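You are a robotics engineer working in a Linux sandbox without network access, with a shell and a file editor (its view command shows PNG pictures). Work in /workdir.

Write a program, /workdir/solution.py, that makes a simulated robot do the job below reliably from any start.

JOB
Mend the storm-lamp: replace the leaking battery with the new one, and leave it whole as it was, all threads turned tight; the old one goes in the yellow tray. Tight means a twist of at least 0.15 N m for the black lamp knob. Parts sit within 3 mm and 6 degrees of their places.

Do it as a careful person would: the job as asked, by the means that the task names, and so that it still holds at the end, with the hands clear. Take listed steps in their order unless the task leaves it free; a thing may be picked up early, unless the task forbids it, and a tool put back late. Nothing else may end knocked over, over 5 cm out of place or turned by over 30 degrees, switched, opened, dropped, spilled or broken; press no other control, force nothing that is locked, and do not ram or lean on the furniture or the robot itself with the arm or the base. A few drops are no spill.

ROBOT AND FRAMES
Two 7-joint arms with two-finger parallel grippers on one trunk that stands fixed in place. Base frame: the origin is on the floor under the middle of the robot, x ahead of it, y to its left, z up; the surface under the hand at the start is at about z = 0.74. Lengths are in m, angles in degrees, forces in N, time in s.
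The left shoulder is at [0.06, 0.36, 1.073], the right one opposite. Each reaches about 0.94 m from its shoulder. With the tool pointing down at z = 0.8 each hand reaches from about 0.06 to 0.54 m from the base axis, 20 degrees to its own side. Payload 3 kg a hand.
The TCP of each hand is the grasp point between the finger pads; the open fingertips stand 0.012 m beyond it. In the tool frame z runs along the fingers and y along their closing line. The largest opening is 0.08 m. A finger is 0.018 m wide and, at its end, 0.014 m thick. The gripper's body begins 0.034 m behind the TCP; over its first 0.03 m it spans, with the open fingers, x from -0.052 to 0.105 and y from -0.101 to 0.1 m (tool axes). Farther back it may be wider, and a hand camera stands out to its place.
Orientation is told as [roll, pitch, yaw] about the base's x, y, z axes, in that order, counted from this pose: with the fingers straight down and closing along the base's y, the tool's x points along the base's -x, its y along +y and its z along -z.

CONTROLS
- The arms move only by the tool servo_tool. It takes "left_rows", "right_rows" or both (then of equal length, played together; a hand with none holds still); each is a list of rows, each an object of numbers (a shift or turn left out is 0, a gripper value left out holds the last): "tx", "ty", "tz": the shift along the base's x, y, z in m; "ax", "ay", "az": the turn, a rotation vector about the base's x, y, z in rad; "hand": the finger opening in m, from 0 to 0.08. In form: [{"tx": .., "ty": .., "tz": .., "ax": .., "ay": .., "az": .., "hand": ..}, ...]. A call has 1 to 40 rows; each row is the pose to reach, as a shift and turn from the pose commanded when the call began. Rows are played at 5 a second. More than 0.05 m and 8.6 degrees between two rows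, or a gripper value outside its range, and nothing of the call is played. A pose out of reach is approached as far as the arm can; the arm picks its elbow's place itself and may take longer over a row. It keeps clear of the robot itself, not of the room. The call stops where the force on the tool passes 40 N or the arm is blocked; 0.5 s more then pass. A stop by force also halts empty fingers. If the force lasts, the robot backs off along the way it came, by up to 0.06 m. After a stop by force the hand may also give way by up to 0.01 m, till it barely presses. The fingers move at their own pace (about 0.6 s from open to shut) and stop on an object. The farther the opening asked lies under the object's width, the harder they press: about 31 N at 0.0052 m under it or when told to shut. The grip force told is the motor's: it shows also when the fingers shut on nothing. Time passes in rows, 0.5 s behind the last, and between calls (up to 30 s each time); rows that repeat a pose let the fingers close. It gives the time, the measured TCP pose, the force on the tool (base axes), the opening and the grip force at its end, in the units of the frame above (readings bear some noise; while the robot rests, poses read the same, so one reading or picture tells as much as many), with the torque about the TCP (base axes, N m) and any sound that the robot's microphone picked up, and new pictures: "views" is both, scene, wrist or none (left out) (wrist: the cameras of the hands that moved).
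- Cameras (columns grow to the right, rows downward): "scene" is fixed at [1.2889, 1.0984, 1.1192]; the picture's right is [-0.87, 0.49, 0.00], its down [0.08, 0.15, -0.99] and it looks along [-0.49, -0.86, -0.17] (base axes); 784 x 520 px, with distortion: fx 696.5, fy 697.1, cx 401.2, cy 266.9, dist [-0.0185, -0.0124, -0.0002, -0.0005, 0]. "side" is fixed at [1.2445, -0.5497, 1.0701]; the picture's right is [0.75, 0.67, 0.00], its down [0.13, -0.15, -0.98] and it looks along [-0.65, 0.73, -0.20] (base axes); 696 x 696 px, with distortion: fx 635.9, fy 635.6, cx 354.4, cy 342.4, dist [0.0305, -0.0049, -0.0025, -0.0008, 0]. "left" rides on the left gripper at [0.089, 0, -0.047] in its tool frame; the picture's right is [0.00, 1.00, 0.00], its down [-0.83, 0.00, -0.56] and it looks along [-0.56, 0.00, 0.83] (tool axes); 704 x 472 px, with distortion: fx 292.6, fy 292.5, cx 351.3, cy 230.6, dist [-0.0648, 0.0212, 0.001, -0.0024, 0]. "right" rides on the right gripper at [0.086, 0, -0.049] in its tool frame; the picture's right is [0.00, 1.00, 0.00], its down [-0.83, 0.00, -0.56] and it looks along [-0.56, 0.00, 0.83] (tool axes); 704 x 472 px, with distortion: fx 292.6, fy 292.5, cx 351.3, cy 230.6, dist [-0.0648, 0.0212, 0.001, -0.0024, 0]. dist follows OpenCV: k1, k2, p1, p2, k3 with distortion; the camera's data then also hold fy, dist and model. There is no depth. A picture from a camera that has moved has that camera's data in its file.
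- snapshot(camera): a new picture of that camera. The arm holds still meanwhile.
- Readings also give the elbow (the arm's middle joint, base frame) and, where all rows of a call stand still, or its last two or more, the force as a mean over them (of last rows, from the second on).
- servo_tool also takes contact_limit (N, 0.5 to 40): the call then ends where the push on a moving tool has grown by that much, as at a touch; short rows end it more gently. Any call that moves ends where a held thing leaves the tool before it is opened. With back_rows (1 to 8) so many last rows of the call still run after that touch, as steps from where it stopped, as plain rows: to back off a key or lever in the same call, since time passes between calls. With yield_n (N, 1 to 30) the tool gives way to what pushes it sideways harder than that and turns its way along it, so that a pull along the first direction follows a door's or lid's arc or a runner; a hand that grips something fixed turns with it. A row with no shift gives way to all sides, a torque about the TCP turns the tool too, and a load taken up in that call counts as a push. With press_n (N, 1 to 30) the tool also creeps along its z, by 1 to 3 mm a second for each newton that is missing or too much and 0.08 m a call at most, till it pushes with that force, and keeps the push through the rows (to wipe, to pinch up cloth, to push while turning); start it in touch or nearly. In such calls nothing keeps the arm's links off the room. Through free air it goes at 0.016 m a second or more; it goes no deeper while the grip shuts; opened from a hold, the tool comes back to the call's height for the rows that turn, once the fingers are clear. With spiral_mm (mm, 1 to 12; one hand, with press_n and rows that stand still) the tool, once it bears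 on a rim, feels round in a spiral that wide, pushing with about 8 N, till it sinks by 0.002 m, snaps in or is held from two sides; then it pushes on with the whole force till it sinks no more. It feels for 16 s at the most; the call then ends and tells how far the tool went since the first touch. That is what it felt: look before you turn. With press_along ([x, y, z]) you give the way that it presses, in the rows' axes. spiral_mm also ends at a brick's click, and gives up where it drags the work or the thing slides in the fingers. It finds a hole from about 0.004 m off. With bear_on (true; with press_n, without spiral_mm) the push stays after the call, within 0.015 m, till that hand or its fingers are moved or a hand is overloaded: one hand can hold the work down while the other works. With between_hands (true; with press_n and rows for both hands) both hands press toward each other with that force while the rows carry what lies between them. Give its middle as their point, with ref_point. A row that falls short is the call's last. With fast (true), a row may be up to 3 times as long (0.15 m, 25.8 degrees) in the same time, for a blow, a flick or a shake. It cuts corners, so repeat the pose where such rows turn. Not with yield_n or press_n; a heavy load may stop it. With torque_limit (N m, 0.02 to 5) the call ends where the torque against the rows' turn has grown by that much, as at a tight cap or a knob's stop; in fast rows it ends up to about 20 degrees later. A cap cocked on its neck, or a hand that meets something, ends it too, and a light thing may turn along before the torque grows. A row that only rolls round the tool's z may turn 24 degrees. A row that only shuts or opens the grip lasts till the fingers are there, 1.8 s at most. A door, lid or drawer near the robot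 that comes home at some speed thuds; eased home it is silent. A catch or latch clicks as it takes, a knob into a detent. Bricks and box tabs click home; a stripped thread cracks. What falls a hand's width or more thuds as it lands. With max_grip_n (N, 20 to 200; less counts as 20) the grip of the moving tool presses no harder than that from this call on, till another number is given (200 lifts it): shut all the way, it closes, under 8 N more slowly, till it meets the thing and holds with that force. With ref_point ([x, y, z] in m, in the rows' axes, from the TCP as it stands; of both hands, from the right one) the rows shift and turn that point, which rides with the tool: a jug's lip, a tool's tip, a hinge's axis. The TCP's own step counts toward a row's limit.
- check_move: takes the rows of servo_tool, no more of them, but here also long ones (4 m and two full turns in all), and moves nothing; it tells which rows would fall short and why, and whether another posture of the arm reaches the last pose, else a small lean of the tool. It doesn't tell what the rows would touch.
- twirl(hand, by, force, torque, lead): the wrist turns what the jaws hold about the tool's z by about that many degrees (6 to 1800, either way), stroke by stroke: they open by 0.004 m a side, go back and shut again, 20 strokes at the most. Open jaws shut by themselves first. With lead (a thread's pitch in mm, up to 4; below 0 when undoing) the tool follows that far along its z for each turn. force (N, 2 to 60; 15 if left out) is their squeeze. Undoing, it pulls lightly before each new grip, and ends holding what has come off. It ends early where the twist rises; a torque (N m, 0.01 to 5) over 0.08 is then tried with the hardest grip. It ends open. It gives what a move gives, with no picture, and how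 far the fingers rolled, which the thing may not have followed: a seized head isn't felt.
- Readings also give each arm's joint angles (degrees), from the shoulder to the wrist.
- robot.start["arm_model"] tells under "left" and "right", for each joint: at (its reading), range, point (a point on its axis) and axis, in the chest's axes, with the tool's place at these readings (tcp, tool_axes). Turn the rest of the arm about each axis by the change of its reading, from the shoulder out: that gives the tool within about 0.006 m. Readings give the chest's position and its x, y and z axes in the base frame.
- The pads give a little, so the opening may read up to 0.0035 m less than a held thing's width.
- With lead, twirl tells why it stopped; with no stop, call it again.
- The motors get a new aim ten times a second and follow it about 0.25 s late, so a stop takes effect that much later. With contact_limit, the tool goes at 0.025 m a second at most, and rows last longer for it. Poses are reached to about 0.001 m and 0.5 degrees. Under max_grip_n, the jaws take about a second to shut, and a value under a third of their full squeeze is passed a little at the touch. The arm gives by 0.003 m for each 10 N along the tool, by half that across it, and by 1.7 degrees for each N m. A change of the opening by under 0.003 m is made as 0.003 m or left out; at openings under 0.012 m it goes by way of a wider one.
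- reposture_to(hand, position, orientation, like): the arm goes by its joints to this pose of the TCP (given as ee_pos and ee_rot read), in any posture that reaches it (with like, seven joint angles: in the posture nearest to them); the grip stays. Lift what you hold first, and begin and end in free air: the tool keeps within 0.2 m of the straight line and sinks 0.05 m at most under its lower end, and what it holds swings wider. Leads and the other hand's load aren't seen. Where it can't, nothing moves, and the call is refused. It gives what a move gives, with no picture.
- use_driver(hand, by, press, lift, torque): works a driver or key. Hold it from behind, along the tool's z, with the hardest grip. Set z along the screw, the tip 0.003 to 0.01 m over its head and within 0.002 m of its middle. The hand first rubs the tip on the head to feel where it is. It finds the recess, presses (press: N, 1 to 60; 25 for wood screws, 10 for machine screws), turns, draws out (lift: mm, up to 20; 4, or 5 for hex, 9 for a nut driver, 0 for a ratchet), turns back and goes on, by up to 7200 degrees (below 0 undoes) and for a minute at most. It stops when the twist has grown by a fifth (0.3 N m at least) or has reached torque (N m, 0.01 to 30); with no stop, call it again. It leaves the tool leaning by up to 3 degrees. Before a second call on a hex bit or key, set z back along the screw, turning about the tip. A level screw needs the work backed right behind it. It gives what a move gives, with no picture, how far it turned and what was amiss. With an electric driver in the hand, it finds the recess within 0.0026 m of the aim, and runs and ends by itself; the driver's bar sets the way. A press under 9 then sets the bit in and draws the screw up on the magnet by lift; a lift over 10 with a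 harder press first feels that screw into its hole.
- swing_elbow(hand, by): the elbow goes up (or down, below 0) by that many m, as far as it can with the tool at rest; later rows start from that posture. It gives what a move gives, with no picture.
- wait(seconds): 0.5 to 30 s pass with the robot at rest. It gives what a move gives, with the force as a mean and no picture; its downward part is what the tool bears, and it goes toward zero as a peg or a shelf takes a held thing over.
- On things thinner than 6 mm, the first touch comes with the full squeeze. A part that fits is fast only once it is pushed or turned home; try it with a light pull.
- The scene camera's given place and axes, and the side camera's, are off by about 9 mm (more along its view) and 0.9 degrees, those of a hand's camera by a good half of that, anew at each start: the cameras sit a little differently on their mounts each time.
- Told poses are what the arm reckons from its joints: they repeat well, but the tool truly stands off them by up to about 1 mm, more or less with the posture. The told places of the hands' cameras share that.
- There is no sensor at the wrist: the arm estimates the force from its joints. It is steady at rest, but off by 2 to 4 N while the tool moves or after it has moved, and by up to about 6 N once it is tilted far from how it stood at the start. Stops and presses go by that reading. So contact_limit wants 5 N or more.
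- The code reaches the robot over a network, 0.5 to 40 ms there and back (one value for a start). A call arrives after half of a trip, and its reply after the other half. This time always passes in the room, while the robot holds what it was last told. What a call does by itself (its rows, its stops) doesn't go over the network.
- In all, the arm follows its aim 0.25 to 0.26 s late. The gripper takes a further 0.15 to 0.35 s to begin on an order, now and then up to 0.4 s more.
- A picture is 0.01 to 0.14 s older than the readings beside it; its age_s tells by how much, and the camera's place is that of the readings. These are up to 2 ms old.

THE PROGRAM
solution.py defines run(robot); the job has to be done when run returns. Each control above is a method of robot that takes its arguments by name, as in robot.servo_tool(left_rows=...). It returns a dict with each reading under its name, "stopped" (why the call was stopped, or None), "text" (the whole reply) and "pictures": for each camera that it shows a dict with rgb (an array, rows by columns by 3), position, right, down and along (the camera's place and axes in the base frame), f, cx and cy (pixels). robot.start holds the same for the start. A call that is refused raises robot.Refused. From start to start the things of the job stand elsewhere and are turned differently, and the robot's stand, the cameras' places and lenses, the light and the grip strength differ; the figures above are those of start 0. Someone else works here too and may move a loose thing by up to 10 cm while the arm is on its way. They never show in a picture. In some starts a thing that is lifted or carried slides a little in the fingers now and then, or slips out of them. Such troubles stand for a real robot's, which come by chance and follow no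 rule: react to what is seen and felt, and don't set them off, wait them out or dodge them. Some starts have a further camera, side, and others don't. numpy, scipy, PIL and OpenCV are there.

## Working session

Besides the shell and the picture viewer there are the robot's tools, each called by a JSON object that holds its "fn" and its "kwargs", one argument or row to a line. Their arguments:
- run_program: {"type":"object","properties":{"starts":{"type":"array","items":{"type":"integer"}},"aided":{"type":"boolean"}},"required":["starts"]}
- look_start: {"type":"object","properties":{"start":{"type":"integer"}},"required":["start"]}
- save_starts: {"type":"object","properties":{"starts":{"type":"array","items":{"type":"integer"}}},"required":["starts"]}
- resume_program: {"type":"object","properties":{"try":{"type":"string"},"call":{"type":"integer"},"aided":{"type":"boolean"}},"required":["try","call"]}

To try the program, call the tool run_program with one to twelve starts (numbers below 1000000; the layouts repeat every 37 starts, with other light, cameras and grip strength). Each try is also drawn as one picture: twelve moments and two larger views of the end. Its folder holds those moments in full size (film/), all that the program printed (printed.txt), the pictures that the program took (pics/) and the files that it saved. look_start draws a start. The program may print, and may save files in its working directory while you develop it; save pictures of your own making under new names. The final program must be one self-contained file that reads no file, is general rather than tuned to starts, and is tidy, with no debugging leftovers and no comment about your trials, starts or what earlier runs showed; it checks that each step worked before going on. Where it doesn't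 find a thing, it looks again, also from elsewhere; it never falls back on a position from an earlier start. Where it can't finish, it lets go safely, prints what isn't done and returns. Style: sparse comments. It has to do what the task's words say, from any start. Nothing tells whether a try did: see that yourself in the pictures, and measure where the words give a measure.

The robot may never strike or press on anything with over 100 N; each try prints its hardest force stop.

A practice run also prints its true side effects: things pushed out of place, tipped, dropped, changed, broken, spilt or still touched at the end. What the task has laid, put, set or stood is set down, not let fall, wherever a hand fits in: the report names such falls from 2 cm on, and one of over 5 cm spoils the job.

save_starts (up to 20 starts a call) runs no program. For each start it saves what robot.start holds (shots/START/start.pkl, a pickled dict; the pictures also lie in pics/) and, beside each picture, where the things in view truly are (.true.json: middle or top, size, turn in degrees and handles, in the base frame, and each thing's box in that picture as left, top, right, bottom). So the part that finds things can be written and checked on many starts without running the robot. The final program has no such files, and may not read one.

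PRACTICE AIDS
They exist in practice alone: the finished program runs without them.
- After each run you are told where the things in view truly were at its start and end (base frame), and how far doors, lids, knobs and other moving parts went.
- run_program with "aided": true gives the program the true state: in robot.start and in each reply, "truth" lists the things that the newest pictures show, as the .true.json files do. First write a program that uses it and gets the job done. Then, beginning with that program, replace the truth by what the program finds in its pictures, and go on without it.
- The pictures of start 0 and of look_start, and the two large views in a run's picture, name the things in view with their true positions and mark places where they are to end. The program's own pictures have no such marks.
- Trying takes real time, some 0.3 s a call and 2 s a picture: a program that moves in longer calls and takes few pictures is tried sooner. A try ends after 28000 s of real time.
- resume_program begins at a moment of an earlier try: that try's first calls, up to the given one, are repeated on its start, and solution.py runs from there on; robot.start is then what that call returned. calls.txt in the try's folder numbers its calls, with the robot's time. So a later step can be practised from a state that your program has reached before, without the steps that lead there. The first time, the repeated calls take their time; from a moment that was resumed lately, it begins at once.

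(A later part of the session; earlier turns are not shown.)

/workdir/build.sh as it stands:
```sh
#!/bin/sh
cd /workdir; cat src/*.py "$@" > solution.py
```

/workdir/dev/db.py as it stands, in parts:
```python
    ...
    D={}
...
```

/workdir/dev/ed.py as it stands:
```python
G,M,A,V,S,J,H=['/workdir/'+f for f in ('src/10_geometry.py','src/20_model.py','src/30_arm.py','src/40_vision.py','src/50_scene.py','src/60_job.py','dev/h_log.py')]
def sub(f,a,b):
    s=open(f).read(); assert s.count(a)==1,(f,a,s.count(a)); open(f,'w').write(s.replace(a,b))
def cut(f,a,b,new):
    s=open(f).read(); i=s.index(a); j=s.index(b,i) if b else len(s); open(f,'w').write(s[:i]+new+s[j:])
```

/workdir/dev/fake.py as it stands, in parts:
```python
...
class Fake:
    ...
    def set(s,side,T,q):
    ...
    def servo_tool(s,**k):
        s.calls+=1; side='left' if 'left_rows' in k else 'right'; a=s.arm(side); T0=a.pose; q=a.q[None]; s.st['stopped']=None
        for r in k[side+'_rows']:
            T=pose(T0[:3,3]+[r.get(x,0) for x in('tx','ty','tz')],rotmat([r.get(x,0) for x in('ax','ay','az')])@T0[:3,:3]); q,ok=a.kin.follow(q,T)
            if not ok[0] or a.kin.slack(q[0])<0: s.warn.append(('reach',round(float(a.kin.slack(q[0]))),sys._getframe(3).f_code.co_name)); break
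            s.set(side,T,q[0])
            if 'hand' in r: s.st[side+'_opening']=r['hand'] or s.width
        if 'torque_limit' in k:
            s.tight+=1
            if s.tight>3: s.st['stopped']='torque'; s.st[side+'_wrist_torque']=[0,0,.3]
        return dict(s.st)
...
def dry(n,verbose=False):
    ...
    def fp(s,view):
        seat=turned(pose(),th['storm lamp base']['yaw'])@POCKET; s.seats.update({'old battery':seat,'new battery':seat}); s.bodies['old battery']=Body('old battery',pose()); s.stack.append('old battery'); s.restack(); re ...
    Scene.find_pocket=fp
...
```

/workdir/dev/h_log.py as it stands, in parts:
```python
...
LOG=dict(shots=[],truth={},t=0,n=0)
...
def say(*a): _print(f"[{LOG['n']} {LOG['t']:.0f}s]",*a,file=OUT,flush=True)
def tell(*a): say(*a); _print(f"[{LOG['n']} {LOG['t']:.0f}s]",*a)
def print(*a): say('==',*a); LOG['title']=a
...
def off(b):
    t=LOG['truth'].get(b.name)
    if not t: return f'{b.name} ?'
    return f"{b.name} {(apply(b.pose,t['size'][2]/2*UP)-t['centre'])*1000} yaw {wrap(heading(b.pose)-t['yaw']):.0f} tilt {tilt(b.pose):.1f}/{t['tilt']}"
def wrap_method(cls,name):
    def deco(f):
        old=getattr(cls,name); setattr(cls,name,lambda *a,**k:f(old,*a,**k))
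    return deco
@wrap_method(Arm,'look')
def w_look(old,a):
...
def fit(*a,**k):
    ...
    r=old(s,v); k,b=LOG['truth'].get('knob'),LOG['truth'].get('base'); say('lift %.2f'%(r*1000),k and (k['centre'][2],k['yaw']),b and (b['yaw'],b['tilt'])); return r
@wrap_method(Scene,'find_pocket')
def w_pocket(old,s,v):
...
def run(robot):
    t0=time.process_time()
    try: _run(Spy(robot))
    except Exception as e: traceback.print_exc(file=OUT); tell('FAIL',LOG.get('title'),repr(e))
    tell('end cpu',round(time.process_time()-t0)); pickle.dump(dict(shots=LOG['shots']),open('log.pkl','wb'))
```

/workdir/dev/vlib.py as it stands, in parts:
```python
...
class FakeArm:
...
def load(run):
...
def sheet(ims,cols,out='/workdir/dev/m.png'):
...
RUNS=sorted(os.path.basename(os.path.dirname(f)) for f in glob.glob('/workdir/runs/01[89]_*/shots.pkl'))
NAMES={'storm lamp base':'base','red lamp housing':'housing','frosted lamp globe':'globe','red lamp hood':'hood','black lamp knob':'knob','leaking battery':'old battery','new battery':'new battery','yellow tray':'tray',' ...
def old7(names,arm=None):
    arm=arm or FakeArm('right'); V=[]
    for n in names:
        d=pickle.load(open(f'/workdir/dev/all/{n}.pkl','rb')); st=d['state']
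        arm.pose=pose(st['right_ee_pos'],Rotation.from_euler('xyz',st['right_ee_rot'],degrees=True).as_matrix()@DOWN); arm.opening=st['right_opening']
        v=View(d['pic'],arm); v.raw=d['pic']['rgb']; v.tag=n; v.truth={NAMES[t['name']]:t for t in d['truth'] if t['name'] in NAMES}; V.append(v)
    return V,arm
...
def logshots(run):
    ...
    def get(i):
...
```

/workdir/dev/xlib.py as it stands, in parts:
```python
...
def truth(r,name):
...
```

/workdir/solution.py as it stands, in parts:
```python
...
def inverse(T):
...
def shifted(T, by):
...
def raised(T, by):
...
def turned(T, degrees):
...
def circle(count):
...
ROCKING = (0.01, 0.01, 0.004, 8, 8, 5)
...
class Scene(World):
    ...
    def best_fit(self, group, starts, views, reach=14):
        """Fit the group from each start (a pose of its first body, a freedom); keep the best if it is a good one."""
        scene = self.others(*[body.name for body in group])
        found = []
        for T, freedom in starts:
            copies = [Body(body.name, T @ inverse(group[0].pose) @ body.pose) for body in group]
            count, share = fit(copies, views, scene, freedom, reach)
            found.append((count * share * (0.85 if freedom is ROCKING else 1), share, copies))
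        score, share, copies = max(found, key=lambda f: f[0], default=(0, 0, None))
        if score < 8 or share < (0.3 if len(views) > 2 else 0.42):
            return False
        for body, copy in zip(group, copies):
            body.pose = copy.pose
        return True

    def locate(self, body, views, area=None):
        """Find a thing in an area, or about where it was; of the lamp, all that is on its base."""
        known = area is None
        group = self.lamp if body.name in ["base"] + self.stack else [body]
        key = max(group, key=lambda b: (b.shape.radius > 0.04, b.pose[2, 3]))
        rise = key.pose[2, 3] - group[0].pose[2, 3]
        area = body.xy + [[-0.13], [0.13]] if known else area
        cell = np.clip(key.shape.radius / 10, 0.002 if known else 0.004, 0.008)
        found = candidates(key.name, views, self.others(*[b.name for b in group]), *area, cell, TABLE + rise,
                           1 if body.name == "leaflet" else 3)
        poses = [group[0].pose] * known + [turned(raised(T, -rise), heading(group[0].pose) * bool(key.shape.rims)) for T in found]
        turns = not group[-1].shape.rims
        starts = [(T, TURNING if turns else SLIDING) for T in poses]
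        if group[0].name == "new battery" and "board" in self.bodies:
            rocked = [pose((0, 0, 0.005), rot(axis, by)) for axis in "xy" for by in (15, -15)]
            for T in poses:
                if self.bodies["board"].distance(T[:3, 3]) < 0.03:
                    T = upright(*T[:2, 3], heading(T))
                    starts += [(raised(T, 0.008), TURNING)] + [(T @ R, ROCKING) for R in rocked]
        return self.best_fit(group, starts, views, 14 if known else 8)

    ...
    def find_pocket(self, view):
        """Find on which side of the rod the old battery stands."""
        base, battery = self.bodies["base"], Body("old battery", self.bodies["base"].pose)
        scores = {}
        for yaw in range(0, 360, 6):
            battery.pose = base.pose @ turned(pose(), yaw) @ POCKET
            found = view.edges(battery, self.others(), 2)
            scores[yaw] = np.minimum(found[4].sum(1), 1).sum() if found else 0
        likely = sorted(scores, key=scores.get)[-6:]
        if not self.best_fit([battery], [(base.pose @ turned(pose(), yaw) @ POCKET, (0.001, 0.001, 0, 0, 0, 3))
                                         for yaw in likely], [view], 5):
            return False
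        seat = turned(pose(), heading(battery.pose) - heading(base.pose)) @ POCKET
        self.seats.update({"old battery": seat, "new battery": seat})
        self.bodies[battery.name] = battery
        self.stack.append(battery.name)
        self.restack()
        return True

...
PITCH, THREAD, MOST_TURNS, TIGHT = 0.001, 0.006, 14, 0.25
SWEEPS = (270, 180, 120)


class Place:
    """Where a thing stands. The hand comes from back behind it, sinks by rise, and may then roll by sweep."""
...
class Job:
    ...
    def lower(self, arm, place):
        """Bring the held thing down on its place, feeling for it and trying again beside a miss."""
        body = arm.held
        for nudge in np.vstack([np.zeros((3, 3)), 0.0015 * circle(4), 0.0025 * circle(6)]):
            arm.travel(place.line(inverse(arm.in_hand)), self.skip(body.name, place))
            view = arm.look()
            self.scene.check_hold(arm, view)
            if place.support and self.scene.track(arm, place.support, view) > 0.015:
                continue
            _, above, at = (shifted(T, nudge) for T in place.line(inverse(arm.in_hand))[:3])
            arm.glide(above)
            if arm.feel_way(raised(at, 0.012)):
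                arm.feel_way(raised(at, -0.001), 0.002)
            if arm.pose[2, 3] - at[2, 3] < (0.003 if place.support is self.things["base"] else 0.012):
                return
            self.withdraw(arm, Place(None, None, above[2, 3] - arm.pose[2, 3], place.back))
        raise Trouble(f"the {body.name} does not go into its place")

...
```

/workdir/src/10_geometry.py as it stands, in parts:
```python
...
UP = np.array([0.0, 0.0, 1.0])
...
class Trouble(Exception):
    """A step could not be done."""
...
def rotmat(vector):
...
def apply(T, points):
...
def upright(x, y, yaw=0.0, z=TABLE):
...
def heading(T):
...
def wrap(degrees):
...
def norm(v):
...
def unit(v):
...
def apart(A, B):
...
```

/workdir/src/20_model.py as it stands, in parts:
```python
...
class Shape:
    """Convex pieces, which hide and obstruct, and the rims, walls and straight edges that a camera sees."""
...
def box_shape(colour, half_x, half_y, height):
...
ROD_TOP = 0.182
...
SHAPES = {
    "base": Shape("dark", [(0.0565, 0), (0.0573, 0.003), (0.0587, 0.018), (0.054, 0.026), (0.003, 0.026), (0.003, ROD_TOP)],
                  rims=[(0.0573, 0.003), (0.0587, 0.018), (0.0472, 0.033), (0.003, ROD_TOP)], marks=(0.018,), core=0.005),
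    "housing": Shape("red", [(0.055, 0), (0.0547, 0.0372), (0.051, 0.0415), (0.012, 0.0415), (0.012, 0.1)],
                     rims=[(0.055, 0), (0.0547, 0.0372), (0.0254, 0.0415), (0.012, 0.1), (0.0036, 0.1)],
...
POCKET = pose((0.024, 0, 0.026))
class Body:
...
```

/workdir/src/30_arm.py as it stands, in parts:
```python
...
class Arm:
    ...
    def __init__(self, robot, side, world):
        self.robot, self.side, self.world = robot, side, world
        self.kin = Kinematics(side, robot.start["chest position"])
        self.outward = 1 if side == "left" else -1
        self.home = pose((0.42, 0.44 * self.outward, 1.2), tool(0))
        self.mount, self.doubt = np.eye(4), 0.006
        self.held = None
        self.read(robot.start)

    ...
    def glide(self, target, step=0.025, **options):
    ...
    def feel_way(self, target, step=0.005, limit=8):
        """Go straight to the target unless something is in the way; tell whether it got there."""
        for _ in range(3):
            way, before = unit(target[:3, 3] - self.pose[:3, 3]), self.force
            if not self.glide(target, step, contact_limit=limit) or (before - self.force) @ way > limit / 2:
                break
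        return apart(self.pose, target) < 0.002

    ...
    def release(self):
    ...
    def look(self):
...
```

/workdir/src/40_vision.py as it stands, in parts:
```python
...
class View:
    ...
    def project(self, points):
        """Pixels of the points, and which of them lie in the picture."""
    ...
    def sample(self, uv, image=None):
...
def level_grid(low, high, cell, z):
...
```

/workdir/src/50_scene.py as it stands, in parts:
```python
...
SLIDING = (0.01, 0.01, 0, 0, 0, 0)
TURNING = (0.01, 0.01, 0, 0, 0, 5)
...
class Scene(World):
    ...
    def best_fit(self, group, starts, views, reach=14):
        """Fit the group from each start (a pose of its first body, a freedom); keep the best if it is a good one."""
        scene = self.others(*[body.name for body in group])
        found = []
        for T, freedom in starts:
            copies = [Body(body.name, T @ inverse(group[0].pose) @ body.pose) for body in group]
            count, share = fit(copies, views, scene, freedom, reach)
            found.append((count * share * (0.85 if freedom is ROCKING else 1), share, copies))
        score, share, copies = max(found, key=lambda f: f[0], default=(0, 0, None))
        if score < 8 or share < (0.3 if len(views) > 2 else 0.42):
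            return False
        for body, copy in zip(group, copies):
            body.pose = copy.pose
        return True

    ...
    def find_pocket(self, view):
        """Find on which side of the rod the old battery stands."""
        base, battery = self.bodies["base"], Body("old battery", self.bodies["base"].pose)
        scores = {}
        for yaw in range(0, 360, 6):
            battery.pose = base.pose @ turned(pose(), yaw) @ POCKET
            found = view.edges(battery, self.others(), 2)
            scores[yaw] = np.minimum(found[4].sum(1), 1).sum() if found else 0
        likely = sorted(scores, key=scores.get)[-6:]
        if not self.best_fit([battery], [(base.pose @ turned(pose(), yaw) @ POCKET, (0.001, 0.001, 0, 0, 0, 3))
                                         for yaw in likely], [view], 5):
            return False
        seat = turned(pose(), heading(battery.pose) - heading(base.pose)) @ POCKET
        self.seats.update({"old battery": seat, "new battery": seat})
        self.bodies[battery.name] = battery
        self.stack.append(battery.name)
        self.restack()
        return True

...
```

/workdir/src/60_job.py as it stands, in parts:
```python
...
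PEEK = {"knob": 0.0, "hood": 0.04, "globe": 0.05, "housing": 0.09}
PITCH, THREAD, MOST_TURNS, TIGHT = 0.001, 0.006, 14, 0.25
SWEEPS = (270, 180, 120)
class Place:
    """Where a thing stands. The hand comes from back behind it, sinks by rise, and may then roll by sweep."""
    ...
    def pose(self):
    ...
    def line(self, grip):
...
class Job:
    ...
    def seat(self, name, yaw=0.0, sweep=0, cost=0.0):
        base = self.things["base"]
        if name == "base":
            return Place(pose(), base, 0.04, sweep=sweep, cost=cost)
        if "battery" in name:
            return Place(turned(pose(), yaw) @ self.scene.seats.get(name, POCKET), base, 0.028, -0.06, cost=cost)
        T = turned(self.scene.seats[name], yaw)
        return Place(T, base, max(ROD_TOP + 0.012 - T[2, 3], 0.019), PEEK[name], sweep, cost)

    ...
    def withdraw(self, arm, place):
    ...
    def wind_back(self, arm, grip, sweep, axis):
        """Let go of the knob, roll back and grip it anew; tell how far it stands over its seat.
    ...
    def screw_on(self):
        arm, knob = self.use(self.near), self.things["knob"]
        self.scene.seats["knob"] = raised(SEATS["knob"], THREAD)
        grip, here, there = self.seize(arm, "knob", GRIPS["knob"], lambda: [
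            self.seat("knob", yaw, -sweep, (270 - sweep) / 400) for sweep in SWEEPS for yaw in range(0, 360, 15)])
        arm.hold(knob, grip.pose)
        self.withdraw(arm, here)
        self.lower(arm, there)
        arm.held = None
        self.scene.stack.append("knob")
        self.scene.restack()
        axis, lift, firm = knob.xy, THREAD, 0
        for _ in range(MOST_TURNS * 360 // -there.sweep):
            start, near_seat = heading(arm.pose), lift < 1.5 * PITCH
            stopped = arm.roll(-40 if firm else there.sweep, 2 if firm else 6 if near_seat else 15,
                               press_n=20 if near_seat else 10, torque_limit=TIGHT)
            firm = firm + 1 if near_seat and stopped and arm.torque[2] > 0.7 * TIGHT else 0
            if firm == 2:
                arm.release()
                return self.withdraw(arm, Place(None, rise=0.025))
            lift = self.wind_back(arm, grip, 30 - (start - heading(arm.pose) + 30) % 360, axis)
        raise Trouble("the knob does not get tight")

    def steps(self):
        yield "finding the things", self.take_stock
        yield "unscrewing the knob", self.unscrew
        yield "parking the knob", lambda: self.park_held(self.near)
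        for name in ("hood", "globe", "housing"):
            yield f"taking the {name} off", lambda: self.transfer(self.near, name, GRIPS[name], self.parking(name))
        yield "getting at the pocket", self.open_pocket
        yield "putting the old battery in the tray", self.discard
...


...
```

View /workdir/dev/m.png

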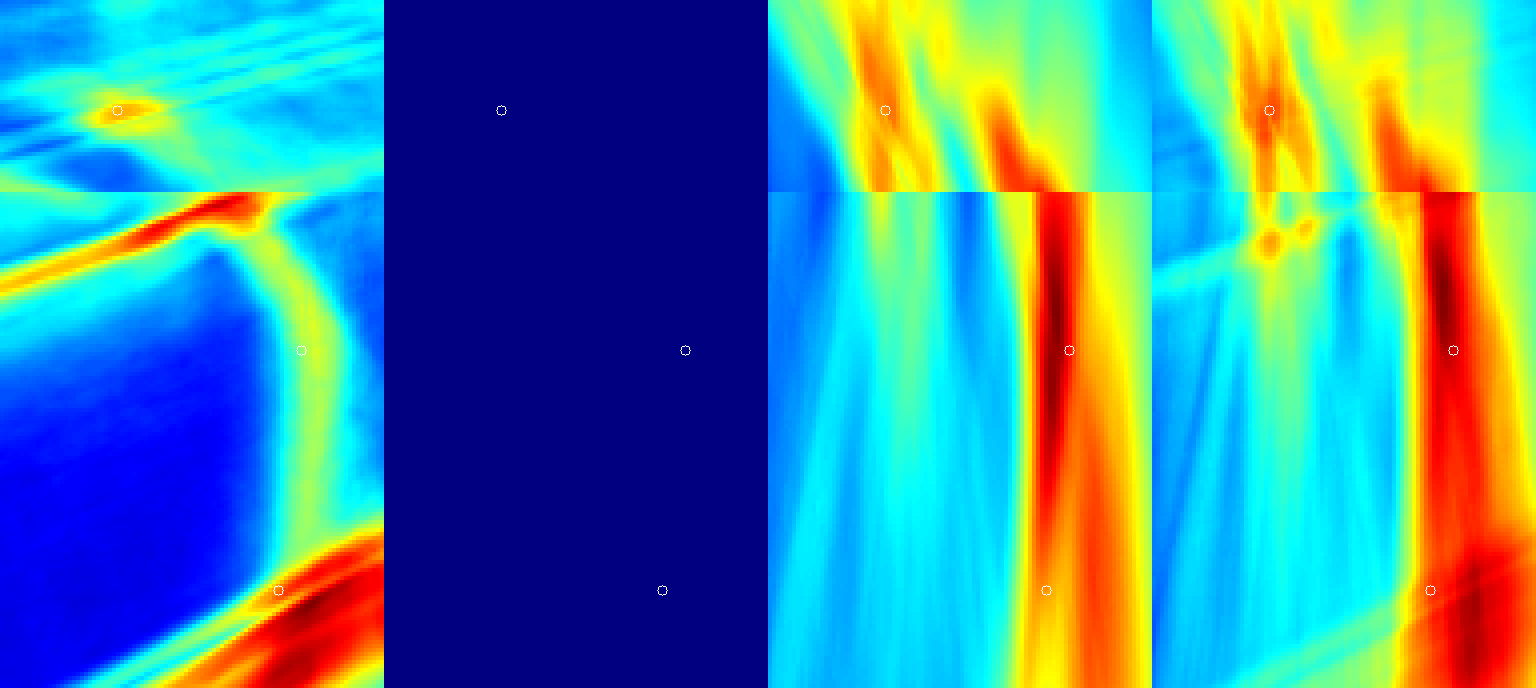

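```bash
cd /workdir/dev && cat > v6.py <<'EOF'
from vlib import *
names=sorted(os.path.basename(f)[:-4] for f in glob.glob('all/*.pkl')); out=[]
for n in names:
    d=pickle.load(open(f'all/{n}.pkl','rb')); T={NAMES.get(t['name']):t for t in d['truth'] or []}
    if 'base' in T and not any(k in T and norm(np.subtract(T[k]['centre'],T['base']['centre'])[:2])<.03 and T[k]['centre'][2]<.8+.1*(k=='housing') for k in ('housing','old battery','new battery')):
        e=np.array(d['pic']['position'])-T['base']['centre']; e[2]+=.06; out.append((n,round(np.degrees(np.arctan2(e[2],norm(e[:2])))),round(norm(e),2)))
print(out)
out=[o for o in out if o[1]>25 and o[2]<.25][:6]
V,arm=old7([o[0] for o in out]); arm.mount=pose((.00079,-.00303,-.00728),rotmat(np.radians([.06,.11,.61]))); ims=[]
for v in V:
    t=v.truth['base']; b=Body('base',upright(*t['centre'][:2],t['yaw'])); fit([b],[v],[],SLIDING)
    g=apply(b.pose,level_grid((-.01,-.035),(.06,.035),.0002,.034)); im=v.sample(v.project(g)[0]); im=(255*np.clip(im*2.5,0,1)**.8).astype(np.uint8)[...,::-1].copy()
    for x in (.011,.037): cv2.line(im,(0,int((x+.01)/.0002)),(20,int((x+.01)/.0002)),(0,255,0))
    for y in (-.02,.02): cv2.line(im,(int((y+.035)/.0002),0),(int((y+.035)/.0002),20),(0,255,0))
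    ims.append(im)
sheet(ims,min(len(ims),4))
EOF
python v6.py | sed 's/np.float64//g'
```

```text
[('008_c10', 84, (0.35)), ('011_f3', 21, (0.13)), ('011_f4', 88, (0.24)), ('011_s5', 28, (1.24)), ('011_s6', 79, (1.02))]
```

View /workdir/dev/m.png

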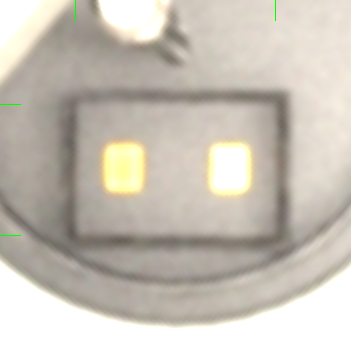

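```bash
cd /workdir/dev
python - <<'EOF'
from ed import *
sub(M,'''Shape("dark", [(0.0565, 0), (0.0573, 0.003), (0.0587, 0.018), (0.054, 0.026), (0.003, 0.026), (0.003, ROD_TOP)],
                  rims=[(0.0573, 0.003), (0.0587, 0.018), (0.0472, 0.033), (0.003, ROD_TOP)], marks=(0.018,), core=0.005),
''','''Shape("dark", [(0.0587, 0), (0.0587, 0.018), (0.054, 0.026), (0.003, 0.026), (0.003, ROD_TOP)],
                  rims=[(0.0587, 0.001), (0.0587, 0.018), (0.0472, 0.033), (0.003, ROD_TOP)], marks=(0.018,), core=0.005),
    "pocket": box_shape("dark", 0.015, 0.022, 0.008),
''')
sub(S,'''        self.seats.update({"old battery": seat, "new battery": seat})
        self.bodies[battery.name] = battery
        self.stack.append(battery.name)
''','''        self.seats.update(dict.fromkeys(("pocket", "old battery", "new battery"), seat))
        self.bodies.update({name: Body(name, battery.pose) for name in ("pocket", "old battery")})
        self.stack += ["pocket", "old battery"]
''')
sub(S,'''(0.3 if len(views) > 2 else 0.42)''','''(0.3 if len(views) > 2 or group[0].name == "globe" else 0.42)''')
sub(J,'''base, 0.028, -0.06, cost=cost)''','''base, 0.1, -0.045, cost=cost)''')
sub(A,'''            way, before = unit(target[:3, 3] - self.pose[:3, 3]), self.force
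            if not self.glide(target, step, contact_limit=limit) or (before - self.force) @ way > limit / 2:
                break
''','''            start, way, before = self.pose, unit(target[:3, 3] - self.pose[:3, 3]), self.force
            stopped = self.glide(target, step, contact_limit=limit)
            if not stopped or (before - self.force) @ way > limit / 2 or apart(start, self.pose) < 0.001:
                break
''')
cut(J,'''        axis, lift, firm = knob.xy''','    def steps(','''        axis, lift, idle = knob.xy, THREAD, []
        for _ in range(MOST_TURNS * 360 // -there.sweep):
            start = heading(arm.pose)
            if lift > (1.1 - there.sweep / 360) * PITCH:
                arm.roll(there.sweep, 15, press_n=10, torque_limit=2 * TIGHT)
                idle.append(arm.torque[2])
            elif self.twist_home(arm, there.sweep, np.median(idle)):
                arm.release()
                return self.withdraw(arm, Place(None, rise=0.025))
            lift = self.wind_back(arm, grip, 30 - (start - heading(arm.pose) + 30) % 360, axis)
        raise Trouble("the knob does not get tight")

    def twist_home(self, arm, sweep, idle):
        """Turn the knob on in short steps; tell whether three readings running show it tight."""
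        twists = [0.0]
        while sweep < -6:
            step = -3 if twists[-1] > 0.8 * TIGHT else -12
            arm.roll(step, 4, press_n=20)
            sweep -= step
            twists.append(arm.torque[2] - idle)
            if min(twists[-3:]) > 0.7 * TIGHT and np.mean(twists[-3:]) > TIGHT:
                return True
        return False

''')
sub(J,'0.006, 14, 0.25','0.006, 14, 0.24')
sub(H,'''@wrap_method(Scene,'find_pocket')''','''@wrap_method(Job,'twist_home')
def w_twist(old,j,a,sw,idle):
    log=[]; r0=a.roll
    def roll(*x,**k): r=r0(*x,**k); log.append('%.2f'%(a.torque[2]-idle)); return r
    a.roll=roll; r=old(j,a,sw,idle); del a.roll; say('twist',r,'idle %.2f'%idle,' '.join(log),'z',a.pose[2,3])
    if r: tell('tight',log[-5:])
    return r
@wrap_method(Scene,'find_pocket')''')
sub(H,'''    t=LOG['truth'].get(b.name)
''','''    t=LOG['truth'].get(b.name)
    if b.name=='base' and t and 'pocket' in SEATS_NOW(): return f"base {(apply(b.pose,t['size'][2]/2*UP)-t['centre'])*1000} pocket yaw {wrap(heading(b.pose@SEATS_NOW()['pocket'])-t['yaw']):.0f}"
''')
sub(H,'''def wrap_method(''','''SEATS_NOW=lambda:LOG['job'].scene.seats
def wrap_method(''')
sub(H,'''@wrap_method(Arm,'look')''','''@wrap_method(Job,'take_stock')
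def w_stock(old,j): LOG['job']=j; old(j)
@wrap_method(Arm,'look')''')
sub(H,'''tell('FAIL',LOG.get('title'),repr(e))
''','''tell('FAIL',LOG.get('title'),repr(e)); ERR=e
    else: ERR=None
    if isinstance(ERR,Dropped): a=ERR.arm; a.robot.wait(seconds=2); a.look(); tell('hand',a.pose[:3,3].round(3).tolist(),LOG['truth'].get(ERR.body.name))
''')
sub('fake.py',"s.seats.update({'old battery':seat,'new battery':seat}); s.bodies['old battery']=Body('old battery',pose()); s.stack.append('old battery')","s.seats.update(dict.fromkeys(('pocket','old battery','new battery'),seat)); s.bodies.update({n:Body(n,pose()) for n in('pocket','old battery')}); s.stack+=['pocket','old battery']")
sub('fake.py',"""        if 'torque_limit' in k:
            s.tight+=1
            if s.tight>3: s.st['stopped']='torque'; s.st[side+'_wrist_torque']=[0,0,.3]""","""        s.st[side+'_wrist_torque']=[0,0,.3*(k.get('press_n')==20)]""")
EOF
cat > v7.py <<'EOF'
from vlib import *
for run in ('027_start7','027_start0'):
    g=logshots(run); out=[]
    for i,sh in enumerate(g.d):
        if set(sh['stack'])<={'old battery','new battery'} and 'base' in sh['truth'] and norm(sh['T'][:2,3]-sh['truth']['base']['centre'][:2])<.12 and i not in range(59,66):
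            v=g(i); t=v.truth['base']; B=upright(t['centre'][0]+.002,t['centre'][1]-.001,t['yaw']+2); L=[Body('base',B)]+[Body(n,B@POCKET) for n in ['pocket']+sh['stack']]
            q=fit(L,[v],list(v.bodies.values()),TURNING); out.append('%d:%s %.0f° %.2f'%(i,((L[0].xy-t['centre'][:2])*1000).round(1),wrap(heading(L[0].pose)-t['yaw']),q[1]))
    print(' | '.join(out))
EOF
python v7.py; python fake.py 5 19 31 | cut -c1-250
```

```text
35:[0.9 1.7] 2° 0.81 | 36:[1.  0.7] -1° 0.73 | 37:[1.5 1.5] -0° 0.72 | 38:[0.8 0.3] -0° 0.82 | 39:[0.5 0.2] 1° 0.65 | 40:[0.5 0.2] 1° 0.62 | 41:[ 0.5 -0.4] 2° 0.54 | 47:[-0.8 -0.5] 0° 0.64 | 48:[4.4 6.3] 2° 0.43 | 57:[0.6 1.3] -0° 0.64 | 58:[ 0.7 -0. ] 2° 0.58 | 66:[0.4 0.5] 2° 0.57 | 67:[0.8 0.5] -1° 0.58 | 68:[1.  1.4] -2° 0.69 | 69:[1.4 0.5] -2° 0.65 | 70:[0.9 0.3] -2° 0.71 | 73:[ 0.2 -0.1] -0° 0.86
35:[ 0.2 -0.9] 2° 0.88 | 36:[ 0.2 -1.1] 1° 0.84 | 37:[ 0.3 -1.3] 0° 0.76 | 38:[ 1.  -0.9] 1° 0.85 | 39:[0.4 0.7] 0° 0.62 | 40:[ 1.2 -0.5] -0° 0.63 | 41:[ 1.2 -0.6] 0° 0.58 | 54:[ 1.1 -2. ] 1° 0.55 | 55:[0.8 2.1] 1° 0.52 | 56:[ 0.3 -1. ] -1° 0.53 | 57:[ 0.3 -1.8] -2° 0.78 | 58:[ 0.2 -0.9] -2° 0.70
5 ok 309 calls 13 s [1, 1, 0, 1, 1, 1, 1, 1, 5, 0, 1, 1, 0] [] 
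      kno270:0.42 kno270:0.42 hoo:0.06>0.19 glo:0.1>0.05 hou:0.21>0.35 bas140:0.24 old:0.26>0.12 old*:0.09>0.66 new:0.58>0.15 new:0.12>0.26 bas-140:0.24 hou:0.35>0.21 glo:0.03>0.15 hoo:0.19>0.06 kno:0.33>0.12
19 ok 295 calls 17 s [2, 1, 0, 1, 0, 0, 1, 2, 5, 0, 1, 1, 2] [] 
      kno270:0.59 kno270:0.59 hoo:0.25>0.05 glo:0.11>0.08 hou:0.22>0.05 bas60:0.41 old:0.13>0.14 old*:0.12>0.57 new:0.66>0.1 new:0.51>0.13 bas-60:0.41 hou:0.04>0.22 glo:0.03>0.13 hoo:0.04>0.25 kno:0.09>0.29
31 ok 270 calls 10 s [1, 1, 0, 1, 1, 1, 0, 2, 2, 1, 0, 1, 1] [] 
      kno270:0.39 kno270:0.39 hoo:0.01>0.05 glo:0.08>0.02 hou:0.18>0.15 old:0.07>0.08 old*:0.03>0.47 new:0.17>0.01 new:0.08>0.07 hou:0.03>0.18 glo:0.03>0.08 hoo:0.06>0.01 kno:0.04>0.08
```

```bash
cd /workdir/dev && python - <<'EOF'
from ed import *
sub(S,'''        """Fit the group from each start (a pose of its first body, a freedom); keep the best if it is a good one."""''','''        """Fit the group from each start (its first body's pose, a freedom, a weight); keep the best if it is good."""''')
sub(S,'''        for T, freedom in starts:''','''        for T, freedom, weight in starts:''')
sub(S,'''count * share * (0.85 if freedom is ROCKING else 1)''','''count * share * weight''')
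cut(S,'''        poses = [group[0].pose] * known''','''        if group[0].name == "new battery"''','''        poses = [turned(raised(T, -rise), heading(group[0].pose) * bool(key.shape.rims)) for T in found]
        freedom = SLIDING if group[-1].shape.rims else TURNING
        starts = [(T, freedom, 1) for T in poses]
        if known:
            poses.append(group[0].pose)
            starts.append((group[0].pose, SLIDING if group[-1].name == "pocket" else freedom, 1.15))
''')
sub(S,'''[(raised(T, 0.008), TURNING)] + [(T @ R, ROCKING) for R in rocked]''','''[(raised(T, 0.008), TURNING, 1)] + [(T @ R, ROCKING, 0.85) for R in rocked]''')
sub(S,'''(0.001, 0.001, 0, 0, 0, 3))''','''(0.001, 0.001, 0, 0, 0, 3), 1)''')
sub(J,'''        for nudge in np.vstack([np.zeros((3, 3)), 0.0015 * circle(4), 0.0025 * circle(6)]):''','''        for nudge in NUDGES:''')
sub(J,'''            _, above, at = (shifted(T, nudge) for T in place.line(inverse(arm.in_hand))[:3])''','''            _, above, at = place.line(nudge @ inverse(arm.in_hand))[:3]''')
sub(J,'''SWEEPS = (270, 180, 120)
''','''SWEEPS = (270, 180, 120)
NUDGES = ([pose()] * 3 + [pose(p) for p in 0.0015 * circle(4)] + [turned(pose(), yaw) for yaw in (3, -3)]
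          + [pose(p) for p in 0.003 * circle(6)])
''')
EOF
cd .. && ./build.sh dev/h_log.py && python -m py_compile solution.py
```

```text
(no output)
```

{"fn": "run_program", "kwargs": {
  "starts": [38,39,40,41,42,47],
  "aided": true
}}

```text
start 38: the program ran to its end; ended at 87 s after 47 calls; force stops 0; side effects: none; picture: runs/028_start38/film.png
truly, at the start (base frame, m): storm lamp base middle [0.765, 0.169, 0.831], turned 157.0 degrees; new battery middle [0.724, 0.32, 0.757], turned 49.0 degrees; red lamp housing middle [0.765, 0.169, 0.816], turned 157.0 degrees; frosted lamp globe middle [0.765, 0.169, 0.845], turned 157.0 degrees; red lamp hood middle [0.765, 0.169, 0.893], turned 157.0 degrees; black lamp knob middle [0.765, 0.169, 0.923], turned 157.0 degrees; scrap top [0.765, -0.222, 0.744], turned 80.0 degrees; small orange t-shirt middle [0.588, -0.296, 0.773], its own corners (two of the hem, then the upper outer ends) [[0.653, -0.29, 0.741], [0.605, -0.294, 0.741], [0.555, -0.196, 0.741], [0.642, -0.369, 0.741]], the middle of its top edge [0.508, -0.283, 0.742], 19% lying open; storm lamp leaflet middle [0.546, 0.057, 0.873], turned 85.0 degrees; yellow tray middle [0.765, -0.222, 0.751], turned 80.0 degrees; battery board middle [0.854, 0.379, 0.744], turned 102.0 degrees
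truly, at the end (base frame, m): storm lamp base middle [0.766, 0.167, 0.831], turned 159.0 degrees; new battery middle [0.724, 0.32, 0.757], turned 49.0 degrees; red lamp housing middle [0.766, 0.167, 0.816], turned 159.0 degrees; frosted lamp globe middle [0.766, 0.167, 0.845], turned 159.0 degrees; red lamp hood middle [0.766, 0.167, 0.893], turned 159.0 degrees; black lamp knob middle [0.766, 0.167, 0.924], turned 67.0 degrees; scrap top [0.765, -0.222, 0.744], turned 80.0 degrees; storm lamp leaflet middle [0.546, 0.057, 0.873], turned 85.0 degrees; battery board middle [0.854, 0.379, 0.744], turned 102.0 degrees; yellow tray middle [0.765, -0.222, 0.751], turned 80.0 degrees
[47 87s] FAIL ('unscrewing the knob',) Trouble('the lamp is not under the hand')
[47 87s] end cpu 15

start 39: the program ran to its end; ended at 82 s after 47 calls; force stops 0; side effects: none; picture: runs/028_start39/film.png
truly, at the start (base frame, m): storm lamp base middle [0.833, 0.165, 0.831], turned 108.0 degrees; new battery middle [0.761, 0.295, 0.757], turned -1.0 degrees; red lamp housing middle [0.833, 0.165, 0.816], turned 108.0 degrees; frosted lamp globe middle [0.833, 0.165, 0.845], turned 108.0 degrees; red lamp hood middle [0.833, 0.165, 0.893], turned 108.0 degrees; black lamp knob middle [0.833, 0.165, 0.923], turned 108.0 degrees; scrap top [0.83, -0.161, 0.744], turned 107.0 degrees; small orange t-shirt middle [0.588, -0.246, 0.773], its own corners (two of the hem, then the upper outer ends) [[0.653, -0.24, 0.741], [0.605, -0.244, 0.741], [0.555, -0.146, 0.741], [0.642, -0.319, 0.741]], the middle of its top edge [0.508, -0.233, 0.742], 19% lying open; storm lamp leaflet middle [0.572, 0.126, 0.873], turned 89.0 degrees; yellow tray middle [0.83,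 -0.161, 0.751], turned 107.0 degrees
truly, at the end (base frame, m): storm lamp base middle [0.833, 0.166, 0.831], turned 110.0 degrees; new battery middle [0.761, 0.295, 0.757], turned -1.0 degrees; red lamp housing middle [0.833, 0.166, 0.816], turned 110.0 degrees; frosted lamp globe middle [0.833, 0.166, 0.845], turned 110.0 degrees; red lamp hood middle [0.833, 0.166, 0.893], turned 110.0 degrees; black lamp knob middle [0.833, 0.166, 0.924], turned 18.0 degrees; scrap top [0.83, -0.161, 0.744], turned 107.0 degrees; storm lamp leaflet middle [0.572, 0.126, 0.873], turned 89.0 degrees; battery board middle [0.806, 0.442, 0.744], turned 80.0 degrees; yellow tray middle [0.83, -0.161, 0.751], turned 107.0 degrees
[47 82s] FAIL ('unscrewing the knob',) Trouble('the lamp is not under the hand')
[47 82s] end cpu 14

start 40: the program ran to its end; ended at 117 s after 67 calls; force stops 0; side effects: none; picture: runs/028_start40/film.png
truly, at the start (base frame, m): storm lamp base middle [0.776, 0.103, 0.831], turned 100.0 degrees; new battery middle [0.721, 0.542, 0.762], turned 28.0 degrees; red lamp housing middle [0.776, 0.103, 0.816], turned 100.0 degrees; frosted lamp globe middle [0.776, 0.103, 0.845], turned 100.0 degrees; red lamp hood middle [0.776, 0.103, 0.893], turned 100.0 degrees; black lamp knob middle [0.776, 0.103, 0.923], turned 100.0 degrees; scrap top [0.838, -0.077, 0.744], turned 104.0 degrees; small orange t-shirt middle [0.588, -0.146, 0.773], its own corners (two of the hem, then the upper outer ends) [[0.653, -0.14, 0.741], [0.605, -0.144, 0.741], [0.555, -0.046, 0.741], [0.642, -0.219, 0.741]], the middle of its top edge [0.508, -0.133, 0.742], 19% lying open; storm lamp leaflet middle [0.561, 0.201, 0.873], turned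 88.0 degrees; yellow tray middle [0.838, -0.077, 0.751], turned 104.0 degrees; battery board middle [0.773, 0.48, 0.744], turned 106.0 degrees
truly, at the end (base frame, m): storm lamp base middle [0.776, 0.103, 0.831], turned 100.0 degrees; new battery middle [0.721, 0.542, 0.762], turned 28.0 degrees; red lamp housing middle [0.776, 0.103, 0.816], turned 100.0 degrees; frosted lamp globe middle [0.776, 0.103, 0.845], turned 100.0 degrees; red lamp hood middle [0.776, 0.103, 0.893], turned 100.0 degrees; black lamp knob middle [0.776, 0.103, 0.924], turned 9.0 degrees; scrap top [0.838, -0.077, 0.744], turned 104.0 degrees; storm lamp leaflet middle [0.561, 0.201, 0.873], turned 88.0 degrees; yellow tray middle [0.838, -0.077, 0.751], turned 104.0 degrees; small orange t-shirt middle [0.588, -0.146, 0.773], its own corners (two of the hem, then the upper outer ends) [[0.653, -0.14, 0.741], [0.605, -0.144, 0.741], [0.555, -0.046, 0.741], [0.642, -0.219, 0.741]], the middle of its top edge [0.508, -0.133, 0.742], 19% lying open; battery board middle [0.773, 0.48, 0.744], turned 106.0 degrees
[67 117s] FAIL ('unscrewing the knob',) Trouble('the lamp is not under the hand')
[67 117s] end cpu 20

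start 41: the program ran to its end; ended at 82 s after 45 calls; force stops 0; side effects: none; picture: runs/028_start41/film.png
truly, at the start (base frame, m): storm lamp base middle [0.689, 0.227, 0.831], turned 95.0 degrees; new battery middle [0.737, 0.442, 0.762], turned 113.0 degrees; red lamp housing middle [0.689, 0.227, 0.816], turned 95.0 degrees; frosted lamp globe middle [0.689, 0.227, 0.845], turned 95.0 degrees; red lamp hood middle [0.689, 0.227, 0.893], turned 95.0 degrees; black lamp knob middle [0.689, 0.227, 0.923], turned 95.0 degrees; scrap top [0.768, -0.141, 0.744], turned 110.0 degrees; small orange t-shirt middle [0.588, -0.246, 0.773], its own corners (two of the hem, then the upper outer ends) [[0.653, -0.24, 0.741], [0.605, -0.244, 0.741], [0.555, -0.146, 0.741], [0.642, -0.319, 0.741]], the middle of its top edge [0.508, -0.233, 0.742], 19% lying open; storm lamp leaflet middle [0.5, 0.189, 0.873], turned 88.0 degrees; yellow tray middle [0.768, -0.141, 0.751], turned 110.0 degrees
truly, at the end (base frame, m): storm lamp base middle [0.689, 0.227, 0.831], turned 95.0 degrees; new battery middle [0.737, 0.442, 0.762], turned 113.0 degrees; red lamp housing middle [0.689, 0.227, 0.816], turned 95.0 degrees; frosted lamp globe middle [0.689, 0.227, 0.845], turned 95.0 degrees; red lamp hood middle [0.689, 0.227, 0.893], turned 95.0 degrees; black lamp knob middle [0.689, 0.227, 0.924], turned 6.0 degrees; scrap top [0.768, -0.141, 0.744], turned 110.0 degrees; storm lamp leaflet middle [0.5, 0.189, 0.873], turned 88.0 degrees; battery board middle [0.782, 0.402, 0.744], turned 78.0 degrees; yellow tray middle [0.768, -0.141, 0.751], turned 110.0 degrees
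[45 82s] FAIL ('unscrewing the knob',) Trouble('the lamp is not under the hand')
[45 82s] end cpu 14

start 42: the program ran to its end; ended at 83 s after 48 calls; force stops 0; side effects: none; picture: runs/028_start42/film.png
truly, at the start (base frame, m): storm lamp base middle [0.816, 0.254, 0.831], turned 101.0 degrees; new battery middle [0.845, 0.403, 0.762], turned -138.0 degrees; red lamp housing middle [0.816, 0.254, 0.816], turned 101.0 degrees; frosted lamp globe middle [0.816, 0.254, 0.845], turned 101.0 degrees; red lamp hood middle [0.816, 0.254, 0.893], turned 101.0 degrees; black lamp knob middle [0.816, 0.254, 0.923], turned 101.0 degrees; scrap top [0.829, -0.077, 0.744], turned 98.0 degrees; storm lamp leaflet middle [0.615, 0.325, 0.873], turned 87.0 degrees; small orange t-shirt middle [0.638, -0.146, 0.773], its own corners (two of the hem, then the upper outer ends) [[0.703, -0.14, 0.741], [0.655, -0.144, 0.741], [0.605, -0.046, 0.741], [0.692, -0.219, 0.741]], the middle of its top edge [0.558, -0.133, 0.742], 19% lying open; battery board middle [0.811, 0.456, 0.744], turned 63.0 degrees
truly, at the end (base frame, m): storm lamp base middle [0.817, 0.254, 0.831], turned 101.0 degrees; new battery middle [0.845, 0.403, 0.762], turned -138.0 degrees; red lamp housing middle [0.817, 0.254, 0.816], turned 101.0 degrees; frosted lamp globe middle [0.817, 0.254, 0.845], turned 101.0 degrees; red lamp hood middle [0.817, 0.254, 0.893], turned 101.0 degrees; black lamp knob middle [0.817, 0.254, 0.924], turned 11.0 degrees; scrap top [0.829, -0.077, 0.744], turned 98.0 degrees; storm lamp leaflet middle [0.615, 0.325, 0.873], turned 87.0 degrees; battery board middle [0.811, 0.456, 0.744], turned 63.0 degrees; yellow tray middle [0.829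, -0.077, 0.751], turned 98.0 degrees
[48 83s] FAIL ('unscrewing the knob',) Trouble('the lamp is not under the hand')
[48 83s] end cpu 14

start 47: the program ran to its end; ended at 79 s after 45 calls; force stops 0; side effects: none; picture: runs/028_start47/film.png
truly, at the start (base frame, m): storm lamp base middle [0.757, -0.124, 0.831], turned -65.0 degrees; new battery middle [0.81, -0.359, 0.761], turned 25.0 degrees; red lamp housing middle [0.757, -0.124, 0.816], turned -65.0 degrees; frosted lamp globe middle [0.757, -0.124, 0.845], turned -65.0 degrees; red lamp hood middle [0.757, -0.124, 0.893], turned -65.0 degrees; black lamp knob middle [0.757, -0.124, 0.923], turned -65.0 degrees; scrap top [0.76, 0.178, 0.744], turned -124.0 degrees; battery board middle [0.781, -0.433, 0.744], turned -107.0 degrees; yellow tray middle [0.76, 0.178, 0.751], turned -124.0 degrees
truly, at the end (base frame, m): storm lamp base middle [0.757, -0.124, 0.831], turned -65.0 degrees; new battery middle [0.81, -0.359, 0.761], turned 25.0 degrees; red lamp housing middle [0.757, -0.124, 0.816], turned -65.0 degrees; frosted lamp globe middle [0.757, -0.124, 0.845], turned -65.0 degrees; red lamp hood middle [0.757, -0.124, 0.893], turned -65.0 degrees; black lamp knob middle [0.757, -0.124, 0.924], turned -155.0 degrees; scrap top [0.76, 0.178, 0.744], turned -124.0 degrees; yellow tray middle [0.76, 0.178, 0.751], turned -124.0 degrees; storm lamp leaflet middle [1.097, -0.158, 0.873], turned -87.0 degrees; battery board middle [0.781, -0.433, 0.744], turned -107.0 degrees
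[45 79s] FAIL ('unscrewing the knob',) Trouble('the lamp is not under the hand')
[45 79s] end cpu 14
```

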